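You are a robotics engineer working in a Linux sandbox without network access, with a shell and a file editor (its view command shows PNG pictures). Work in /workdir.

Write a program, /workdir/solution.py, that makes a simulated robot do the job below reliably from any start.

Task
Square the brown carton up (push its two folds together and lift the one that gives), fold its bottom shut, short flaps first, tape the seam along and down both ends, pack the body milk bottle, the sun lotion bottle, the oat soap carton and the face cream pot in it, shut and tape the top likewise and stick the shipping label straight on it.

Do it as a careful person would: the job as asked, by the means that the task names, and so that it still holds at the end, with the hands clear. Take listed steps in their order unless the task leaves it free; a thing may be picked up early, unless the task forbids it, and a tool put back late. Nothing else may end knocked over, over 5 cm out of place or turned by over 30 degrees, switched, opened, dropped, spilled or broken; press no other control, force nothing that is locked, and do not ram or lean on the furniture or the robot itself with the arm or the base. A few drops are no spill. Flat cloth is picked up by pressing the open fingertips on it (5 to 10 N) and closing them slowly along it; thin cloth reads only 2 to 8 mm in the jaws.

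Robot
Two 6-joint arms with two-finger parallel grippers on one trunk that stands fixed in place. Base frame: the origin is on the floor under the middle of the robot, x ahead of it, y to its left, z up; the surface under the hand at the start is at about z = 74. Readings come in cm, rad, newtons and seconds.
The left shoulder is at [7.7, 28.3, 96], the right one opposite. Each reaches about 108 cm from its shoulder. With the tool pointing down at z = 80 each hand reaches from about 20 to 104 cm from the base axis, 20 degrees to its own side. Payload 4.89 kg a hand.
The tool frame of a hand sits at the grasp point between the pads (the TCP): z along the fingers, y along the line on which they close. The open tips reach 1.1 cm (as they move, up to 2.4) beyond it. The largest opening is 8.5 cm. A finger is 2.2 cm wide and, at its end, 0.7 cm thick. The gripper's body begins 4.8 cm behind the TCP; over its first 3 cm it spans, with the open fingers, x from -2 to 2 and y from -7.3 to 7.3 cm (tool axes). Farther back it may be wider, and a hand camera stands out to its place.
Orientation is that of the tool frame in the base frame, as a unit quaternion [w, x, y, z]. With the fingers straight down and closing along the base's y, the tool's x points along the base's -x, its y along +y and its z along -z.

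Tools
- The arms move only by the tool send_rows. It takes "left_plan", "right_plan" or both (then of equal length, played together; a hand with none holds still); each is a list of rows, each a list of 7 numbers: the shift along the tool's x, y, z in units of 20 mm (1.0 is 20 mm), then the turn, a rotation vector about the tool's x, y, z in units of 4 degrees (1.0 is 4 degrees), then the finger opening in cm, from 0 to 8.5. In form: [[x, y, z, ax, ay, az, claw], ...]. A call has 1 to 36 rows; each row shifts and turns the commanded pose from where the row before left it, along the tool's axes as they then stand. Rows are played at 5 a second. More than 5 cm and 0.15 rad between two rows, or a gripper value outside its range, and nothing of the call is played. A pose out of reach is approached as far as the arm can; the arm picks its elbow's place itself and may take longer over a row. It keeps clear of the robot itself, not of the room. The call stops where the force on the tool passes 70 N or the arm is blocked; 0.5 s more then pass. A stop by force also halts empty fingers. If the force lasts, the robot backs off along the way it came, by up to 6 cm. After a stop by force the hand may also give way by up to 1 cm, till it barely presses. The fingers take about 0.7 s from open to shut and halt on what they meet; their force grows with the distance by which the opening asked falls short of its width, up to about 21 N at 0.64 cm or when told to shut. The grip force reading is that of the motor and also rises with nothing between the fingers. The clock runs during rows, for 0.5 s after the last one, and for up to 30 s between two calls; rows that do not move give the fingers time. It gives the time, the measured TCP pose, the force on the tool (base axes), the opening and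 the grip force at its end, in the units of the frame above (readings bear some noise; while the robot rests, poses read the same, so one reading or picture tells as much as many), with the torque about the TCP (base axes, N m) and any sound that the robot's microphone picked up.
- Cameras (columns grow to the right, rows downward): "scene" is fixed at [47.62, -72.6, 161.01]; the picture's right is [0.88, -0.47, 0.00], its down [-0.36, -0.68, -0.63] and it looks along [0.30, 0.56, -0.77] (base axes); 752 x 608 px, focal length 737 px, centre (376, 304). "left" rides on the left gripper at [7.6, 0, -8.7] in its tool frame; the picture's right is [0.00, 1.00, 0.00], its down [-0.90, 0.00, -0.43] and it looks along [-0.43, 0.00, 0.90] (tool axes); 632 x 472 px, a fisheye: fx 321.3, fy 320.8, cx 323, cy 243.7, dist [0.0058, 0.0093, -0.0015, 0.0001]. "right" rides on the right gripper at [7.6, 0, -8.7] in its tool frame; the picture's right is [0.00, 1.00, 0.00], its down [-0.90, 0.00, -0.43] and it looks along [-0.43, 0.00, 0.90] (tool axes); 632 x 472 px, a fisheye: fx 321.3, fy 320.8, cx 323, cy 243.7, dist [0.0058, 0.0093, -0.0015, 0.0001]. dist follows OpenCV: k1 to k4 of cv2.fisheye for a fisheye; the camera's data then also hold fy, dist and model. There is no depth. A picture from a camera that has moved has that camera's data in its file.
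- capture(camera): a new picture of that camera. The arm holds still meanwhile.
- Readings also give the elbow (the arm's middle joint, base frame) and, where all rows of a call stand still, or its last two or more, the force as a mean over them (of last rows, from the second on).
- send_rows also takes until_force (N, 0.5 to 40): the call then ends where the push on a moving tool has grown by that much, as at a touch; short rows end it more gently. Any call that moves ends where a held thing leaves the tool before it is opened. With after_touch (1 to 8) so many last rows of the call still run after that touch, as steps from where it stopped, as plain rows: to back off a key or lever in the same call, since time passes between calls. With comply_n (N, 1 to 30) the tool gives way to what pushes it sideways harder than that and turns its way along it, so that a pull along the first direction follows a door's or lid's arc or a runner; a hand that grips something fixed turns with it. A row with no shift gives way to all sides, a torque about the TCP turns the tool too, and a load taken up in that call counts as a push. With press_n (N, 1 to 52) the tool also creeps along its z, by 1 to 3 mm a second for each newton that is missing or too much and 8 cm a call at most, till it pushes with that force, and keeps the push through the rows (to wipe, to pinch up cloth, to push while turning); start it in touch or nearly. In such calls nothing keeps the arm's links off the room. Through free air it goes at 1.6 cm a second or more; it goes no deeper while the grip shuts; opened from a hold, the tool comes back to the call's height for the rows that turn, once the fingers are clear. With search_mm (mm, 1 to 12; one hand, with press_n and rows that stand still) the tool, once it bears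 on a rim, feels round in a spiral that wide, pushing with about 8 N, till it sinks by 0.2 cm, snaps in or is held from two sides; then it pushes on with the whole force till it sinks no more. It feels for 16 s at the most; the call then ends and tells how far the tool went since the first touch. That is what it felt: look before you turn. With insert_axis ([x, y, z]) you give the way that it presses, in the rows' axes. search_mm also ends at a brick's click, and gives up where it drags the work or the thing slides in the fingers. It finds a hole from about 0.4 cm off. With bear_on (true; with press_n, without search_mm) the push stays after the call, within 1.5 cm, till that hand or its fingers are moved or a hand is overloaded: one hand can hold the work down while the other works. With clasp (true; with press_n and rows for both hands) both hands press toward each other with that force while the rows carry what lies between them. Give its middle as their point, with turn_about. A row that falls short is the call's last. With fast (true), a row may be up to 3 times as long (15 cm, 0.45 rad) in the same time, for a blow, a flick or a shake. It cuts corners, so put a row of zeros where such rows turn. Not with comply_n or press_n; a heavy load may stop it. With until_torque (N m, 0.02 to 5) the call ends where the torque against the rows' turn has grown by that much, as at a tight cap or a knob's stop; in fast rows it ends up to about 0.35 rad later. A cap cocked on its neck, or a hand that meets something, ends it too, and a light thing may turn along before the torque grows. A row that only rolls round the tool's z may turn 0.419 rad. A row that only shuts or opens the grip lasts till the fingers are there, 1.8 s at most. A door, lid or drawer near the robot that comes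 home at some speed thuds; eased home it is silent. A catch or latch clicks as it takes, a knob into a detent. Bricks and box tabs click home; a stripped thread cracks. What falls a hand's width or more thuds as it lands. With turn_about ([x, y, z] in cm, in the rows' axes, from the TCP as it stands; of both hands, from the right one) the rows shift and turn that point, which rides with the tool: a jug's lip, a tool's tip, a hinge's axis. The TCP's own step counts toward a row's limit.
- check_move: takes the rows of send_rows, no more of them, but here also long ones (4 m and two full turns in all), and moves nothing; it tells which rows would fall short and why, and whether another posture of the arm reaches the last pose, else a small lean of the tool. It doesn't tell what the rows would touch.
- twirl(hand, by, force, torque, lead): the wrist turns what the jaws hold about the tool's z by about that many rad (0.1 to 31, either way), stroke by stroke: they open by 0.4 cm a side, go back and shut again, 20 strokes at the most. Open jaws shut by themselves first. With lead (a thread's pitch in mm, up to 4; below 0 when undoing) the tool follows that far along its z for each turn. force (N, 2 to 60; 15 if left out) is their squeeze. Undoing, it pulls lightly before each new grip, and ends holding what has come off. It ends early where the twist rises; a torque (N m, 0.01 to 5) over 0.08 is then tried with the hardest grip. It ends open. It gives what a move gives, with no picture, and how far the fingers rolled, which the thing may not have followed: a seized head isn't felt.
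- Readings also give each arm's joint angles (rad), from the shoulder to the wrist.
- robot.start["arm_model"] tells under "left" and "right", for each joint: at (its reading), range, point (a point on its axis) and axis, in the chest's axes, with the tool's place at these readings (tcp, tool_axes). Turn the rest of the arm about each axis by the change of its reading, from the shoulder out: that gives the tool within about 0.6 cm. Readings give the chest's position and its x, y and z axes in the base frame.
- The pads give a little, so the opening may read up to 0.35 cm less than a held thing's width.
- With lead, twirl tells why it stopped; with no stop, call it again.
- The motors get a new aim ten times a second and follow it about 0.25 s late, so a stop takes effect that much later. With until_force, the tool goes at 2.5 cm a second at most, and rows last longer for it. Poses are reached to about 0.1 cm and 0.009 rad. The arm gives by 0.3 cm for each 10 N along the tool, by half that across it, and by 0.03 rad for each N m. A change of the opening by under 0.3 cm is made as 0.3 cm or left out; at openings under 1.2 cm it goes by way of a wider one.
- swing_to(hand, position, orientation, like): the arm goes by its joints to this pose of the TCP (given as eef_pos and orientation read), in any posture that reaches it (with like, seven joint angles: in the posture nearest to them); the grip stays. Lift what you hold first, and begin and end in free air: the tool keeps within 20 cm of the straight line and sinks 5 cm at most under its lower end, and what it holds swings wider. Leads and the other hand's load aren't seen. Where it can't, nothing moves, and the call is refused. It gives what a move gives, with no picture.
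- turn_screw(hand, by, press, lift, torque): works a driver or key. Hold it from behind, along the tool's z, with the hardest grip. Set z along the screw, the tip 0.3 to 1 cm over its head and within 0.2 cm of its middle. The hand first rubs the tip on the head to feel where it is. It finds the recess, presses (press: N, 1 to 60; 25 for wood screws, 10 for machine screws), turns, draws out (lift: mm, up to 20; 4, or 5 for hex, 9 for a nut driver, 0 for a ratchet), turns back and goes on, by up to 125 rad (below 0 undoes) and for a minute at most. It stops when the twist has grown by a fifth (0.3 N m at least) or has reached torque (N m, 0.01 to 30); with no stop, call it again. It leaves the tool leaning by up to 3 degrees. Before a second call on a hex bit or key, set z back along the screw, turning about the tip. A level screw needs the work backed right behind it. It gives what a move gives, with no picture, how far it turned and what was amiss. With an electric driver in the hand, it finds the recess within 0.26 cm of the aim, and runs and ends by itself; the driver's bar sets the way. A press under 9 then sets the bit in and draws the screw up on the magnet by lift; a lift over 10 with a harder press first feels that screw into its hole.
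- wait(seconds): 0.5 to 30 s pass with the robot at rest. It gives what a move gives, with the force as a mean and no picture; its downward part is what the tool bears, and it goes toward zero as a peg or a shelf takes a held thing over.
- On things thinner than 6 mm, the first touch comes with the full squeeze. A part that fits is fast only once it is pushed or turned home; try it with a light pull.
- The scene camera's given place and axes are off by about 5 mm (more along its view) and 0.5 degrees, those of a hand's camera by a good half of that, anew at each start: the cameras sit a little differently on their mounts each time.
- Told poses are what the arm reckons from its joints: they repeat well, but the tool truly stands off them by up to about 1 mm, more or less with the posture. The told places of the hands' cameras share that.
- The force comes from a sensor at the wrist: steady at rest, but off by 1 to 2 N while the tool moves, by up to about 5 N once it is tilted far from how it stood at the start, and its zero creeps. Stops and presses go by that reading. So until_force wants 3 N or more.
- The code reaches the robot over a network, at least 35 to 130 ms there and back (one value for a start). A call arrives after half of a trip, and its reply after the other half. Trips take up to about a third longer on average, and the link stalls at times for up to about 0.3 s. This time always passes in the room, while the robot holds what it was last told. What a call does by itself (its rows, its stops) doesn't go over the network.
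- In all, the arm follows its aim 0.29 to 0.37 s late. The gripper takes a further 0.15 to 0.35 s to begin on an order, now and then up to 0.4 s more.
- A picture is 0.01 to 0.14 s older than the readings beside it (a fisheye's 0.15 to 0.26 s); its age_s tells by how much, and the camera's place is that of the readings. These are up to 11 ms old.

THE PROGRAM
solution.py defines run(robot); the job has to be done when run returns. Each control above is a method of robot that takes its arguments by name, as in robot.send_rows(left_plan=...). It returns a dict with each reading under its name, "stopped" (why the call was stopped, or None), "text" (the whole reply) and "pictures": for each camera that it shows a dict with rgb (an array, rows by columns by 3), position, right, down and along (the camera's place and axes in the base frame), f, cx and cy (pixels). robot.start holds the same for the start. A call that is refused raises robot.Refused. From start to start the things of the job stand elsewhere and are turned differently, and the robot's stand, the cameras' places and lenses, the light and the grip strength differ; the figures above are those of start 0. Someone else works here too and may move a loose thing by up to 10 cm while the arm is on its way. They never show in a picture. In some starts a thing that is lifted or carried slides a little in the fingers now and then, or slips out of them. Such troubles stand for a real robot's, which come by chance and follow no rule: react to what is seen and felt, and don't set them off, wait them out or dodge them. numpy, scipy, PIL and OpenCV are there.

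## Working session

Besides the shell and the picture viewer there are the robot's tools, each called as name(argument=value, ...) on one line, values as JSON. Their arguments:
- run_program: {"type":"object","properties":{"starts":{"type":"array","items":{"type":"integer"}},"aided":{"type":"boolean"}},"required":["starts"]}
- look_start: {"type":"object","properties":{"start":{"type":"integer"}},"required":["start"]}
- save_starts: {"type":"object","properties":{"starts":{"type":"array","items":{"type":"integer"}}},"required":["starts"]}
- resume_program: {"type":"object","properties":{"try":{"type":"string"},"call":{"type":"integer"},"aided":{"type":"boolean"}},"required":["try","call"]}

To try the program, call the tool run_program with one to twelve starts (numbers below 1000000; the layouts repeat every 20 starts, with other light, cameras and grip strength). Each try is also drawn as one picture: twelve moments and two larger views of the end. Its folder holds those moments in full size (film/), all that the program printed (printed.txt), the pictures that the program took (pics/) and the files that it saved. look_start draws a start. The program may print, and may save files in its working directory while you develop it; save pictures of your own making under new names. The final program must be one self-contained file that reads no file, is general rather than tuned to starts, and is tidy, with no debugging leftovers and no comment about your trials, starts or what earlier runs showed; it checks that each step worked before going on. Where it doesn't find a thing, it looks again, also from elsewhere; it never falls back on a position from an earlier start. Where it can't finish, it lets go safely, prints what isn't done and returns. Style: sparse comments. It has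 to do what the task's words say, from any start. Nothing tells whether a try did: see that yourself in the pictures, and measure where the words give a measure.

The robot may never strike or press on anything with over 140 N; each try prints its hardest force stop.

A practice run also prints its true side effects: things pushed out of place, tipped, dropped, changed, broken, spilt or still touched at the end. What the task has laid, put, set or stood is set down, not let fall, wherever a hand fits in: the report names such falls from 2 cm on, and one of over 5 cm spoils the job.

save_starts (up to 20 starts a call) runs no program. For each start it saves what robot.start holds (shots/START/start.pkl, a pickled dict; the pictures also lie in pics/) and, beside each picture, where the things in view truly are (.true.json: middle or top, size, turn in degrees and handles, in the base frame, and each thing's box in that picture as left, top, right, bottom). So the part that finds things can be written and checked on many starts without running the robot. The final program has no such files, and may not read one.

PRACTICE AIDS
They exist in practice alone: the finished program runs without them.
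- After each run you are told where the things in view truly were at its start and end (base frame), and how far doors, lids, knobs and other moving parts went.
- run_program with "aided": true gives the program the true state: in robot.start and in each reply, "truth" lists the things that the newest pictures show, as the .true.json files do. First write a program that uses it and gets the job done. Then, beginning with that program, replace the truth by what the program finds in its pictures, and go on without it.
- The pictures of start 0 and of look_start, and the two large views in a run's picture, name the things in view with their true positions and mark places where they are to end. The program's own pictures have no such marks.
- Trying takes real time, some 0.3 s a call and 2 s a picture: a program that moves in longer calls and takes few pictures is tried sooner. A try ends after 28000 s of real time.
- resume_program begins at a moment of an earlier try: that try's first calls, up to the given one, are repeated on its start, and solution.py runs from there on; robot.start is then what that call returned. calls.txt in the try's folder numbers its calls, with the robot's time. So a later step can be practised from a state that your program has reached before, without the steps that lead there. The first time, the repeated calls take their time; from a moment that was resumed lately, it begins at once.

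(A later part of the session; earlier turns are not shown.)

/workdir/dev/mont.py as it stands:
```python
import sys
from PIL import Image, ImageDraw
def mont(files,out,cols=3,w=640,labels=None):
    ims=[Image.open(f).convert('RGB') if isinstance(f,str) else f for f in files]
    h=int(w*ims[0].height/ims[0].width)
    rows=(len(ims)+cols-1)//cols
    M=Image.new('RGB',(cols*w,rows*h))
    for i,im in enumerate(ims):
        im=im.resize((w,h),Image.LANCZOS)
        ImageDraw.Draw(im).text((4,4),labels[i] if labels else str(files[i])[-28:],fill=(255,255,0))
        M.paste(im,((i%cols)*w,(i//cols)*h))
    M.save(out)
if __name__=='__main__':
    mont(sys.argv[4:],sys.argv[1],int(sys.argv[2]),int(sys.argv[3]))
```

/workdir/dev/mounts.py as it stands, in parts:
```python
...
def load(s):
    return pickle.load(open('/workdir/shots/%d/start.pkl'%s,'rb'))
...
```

View /workdir/view/legs.png

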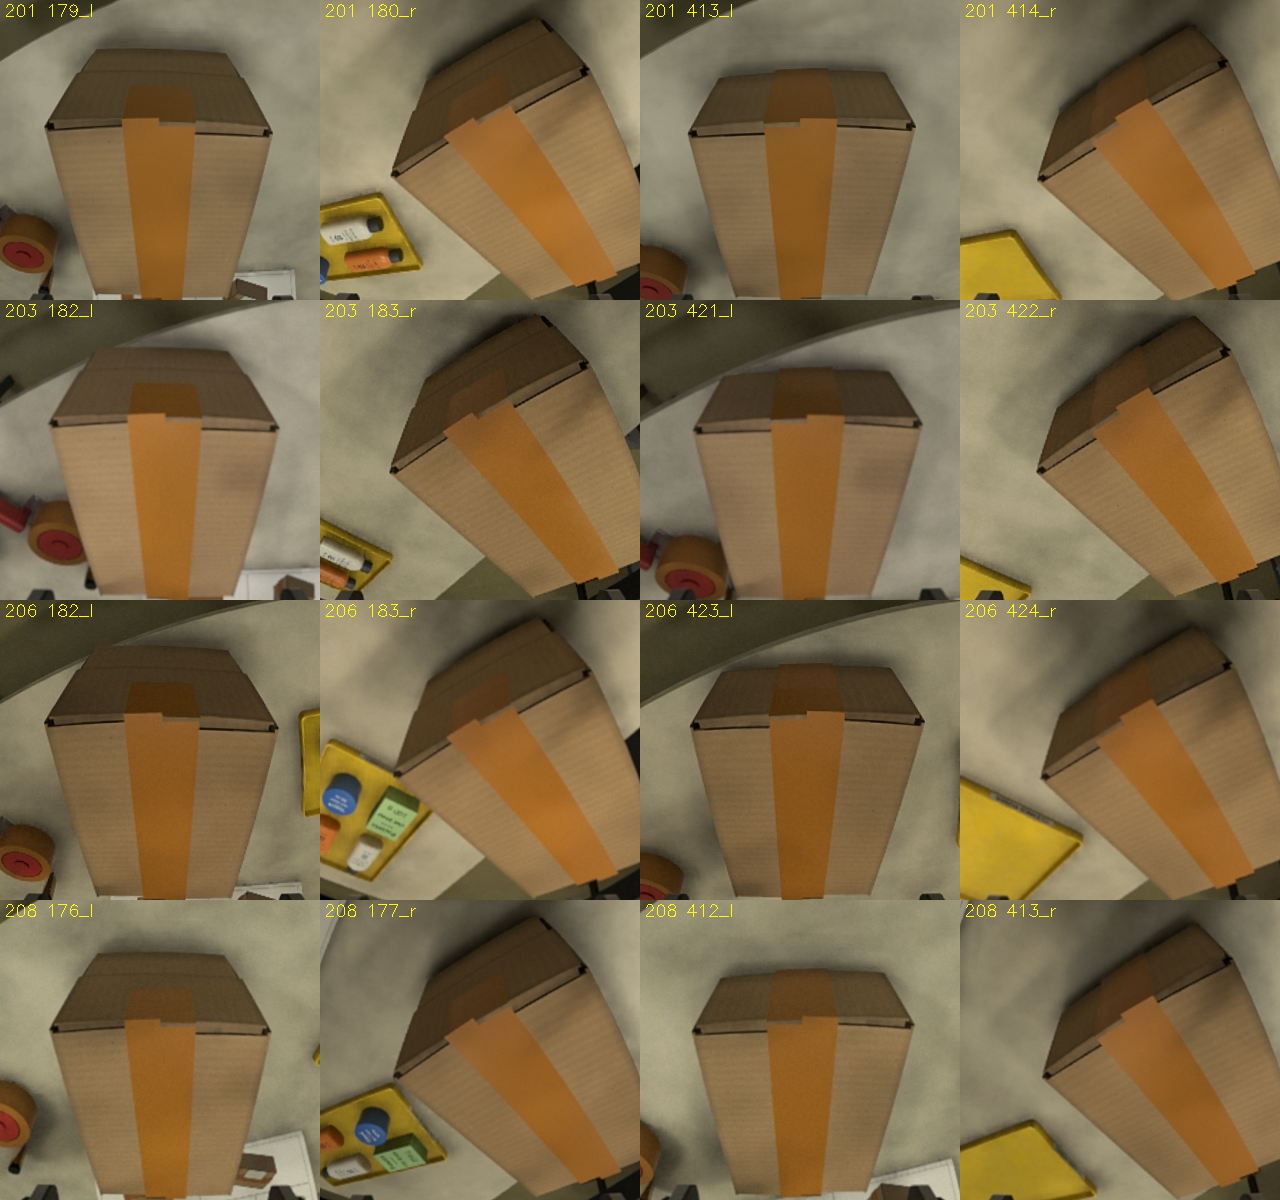

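```bash
cd /workdir && cat > dev/legs.py <<'EOF'
import glob,json,cv2,numpy as np,os,sys
rows=[]
for d in sorted(glob.glob('runs/'+sys.argv[1]+'_*')):
    fs=sorted(glob.glob(d+'/pics/*_left.png'))
    ims=[]
    for f in fs:
        j=json.load(open(f[:-4]+'.json')); n=int(os.path.basename(f)[:3]); r=d+'/pics/%03d_right.png'%(n+1)
        if j['position'][0]<50 and j['along'][0]>0.6 and os.path.exists(r):
            for g in (f,r):
                im=cv2.imread(g)[0:300,160:480].copy(); cv2.putText(im,'%s %s'%(d[14:],os.path.basename(g)[:5]),(4,16),0,.55,(0,255,255),1); ims.append(im)
    ims=ims or [np.zeros((300,320,3),np.uint8)]*2
    rows.append(np.hstack(ims[:2]+ims[-2:]))
rows+= [rows[0]*0]*(len(rows)%2)
h=len(rows)//2
a=np.hstack([np.vstack(rows[:h]),np.vstack(rows[h:])])
cv2.imwrite('view/legs.png',cv2.resize(a,None,fx=.72,fy=.72,interpolation=cv2.INTER_AREA))
EOF
python3 dev/legs.py 057; ls runs/057_start223 runs/057_start223/film
```

```text
runs/057_start223:
calls.txt
film
film.png
pics
printed.txt
solution.py

runs/057_start223/film:
00_0s.png
01_36s.png
02_78s.png
03_106s.png
04_153s.png
05_230s.png
06_327s.png
07_450s.png
08_624s.png
09_730s.png
10_854s.png
11_950s.png
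```

View /workdir/view/legs.png

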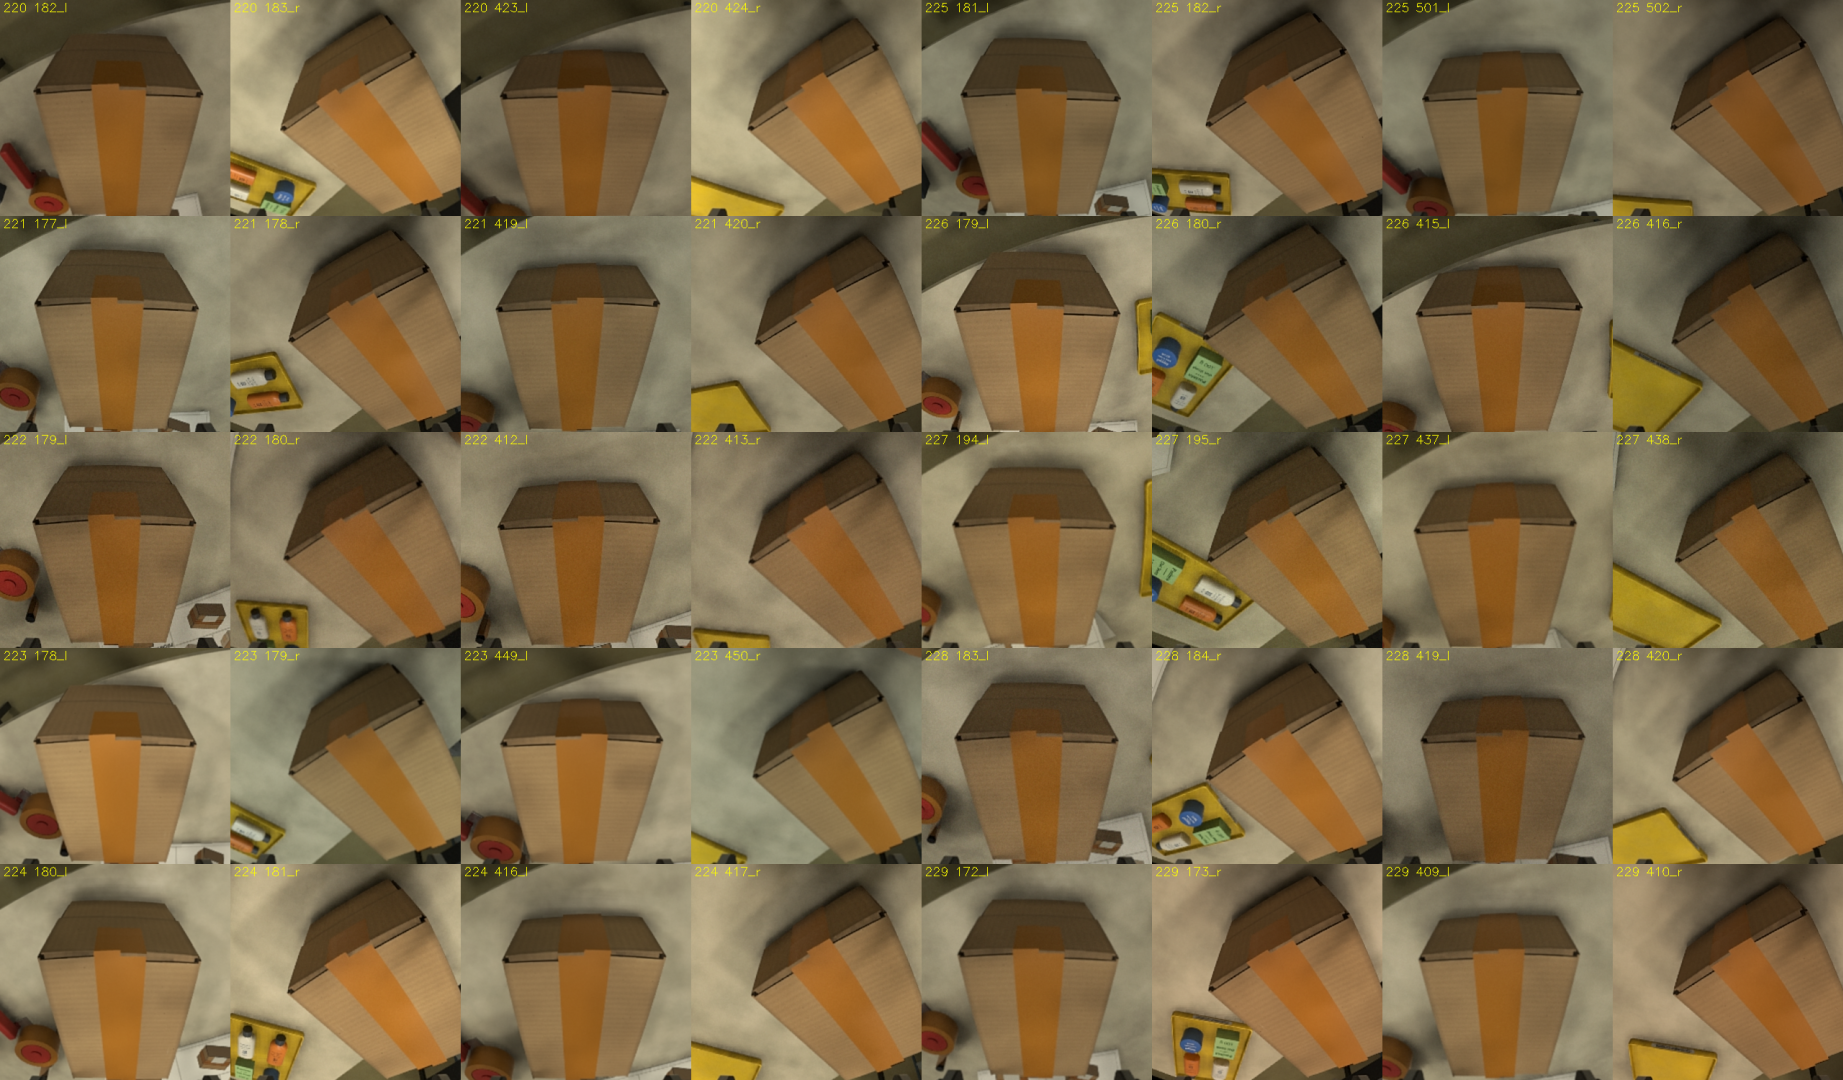

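```bash
cd /workdir && for s in 223 225 228; do echo $s; ls runs/057_start$s/pics | grep png | sed 's/_left.png/l/;s/_right.png/r/;s/_scene.png/s/' | awk -F'[lrs]' '$1>290' | tr '\n' ' '; echo; done
```

```text
223
297l 300l 301r 304l 307l 322l 323r 326l 329l 332l 333r 337l 340l 354l 358l 359r 378l 379r 390l 391r 394r 400r 408l 411l 445l 446r 449l 450r 453l 454r 458r 466l 488l 492l 493r 
225
300l 303l 304r 307l 310l 325l 328l 329r 349l 350r 361l 362r 365r 370r 383l 384r 387r 390r 393l 394r 409l 410r 413r 416r 419l 420r 435l 436r 439r 442r 446l 447r 450r 455r 463l 497l 498r 501l 502r 505l 506r 510r 517l 542l 545l 546r 
228
301l 304l 305r 308l 311l 326l 329l 330r 350l 351r 362l 363r 366r 371r 380l 383l 419l 420r 424l 425r 428r 431r 434l 435r 450l 451r 454r 457r 460l 461r 465r 473l 498l 501l 502r 
```

```bash
cd /workdir && p=runs/057_start; python3 dev/mont.py view/m.png 4 470 ${p}223/pics/307_left.png ${p}223/pics/322_left.png ${p}223/pics/337_left.png ${p}223/pics/340_left.png ${p}225/pics/384_right.png ${p}225/pics/390_right.png ${p}225/pics/416_right.png ${p}225/pics/442_right.png ${p}228/pics/425_right.png ${p}228/pics/431_right.png ${p}228/pics/451_right.png ${p}228/pics/457_right.png
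```

```text
(no output)
```

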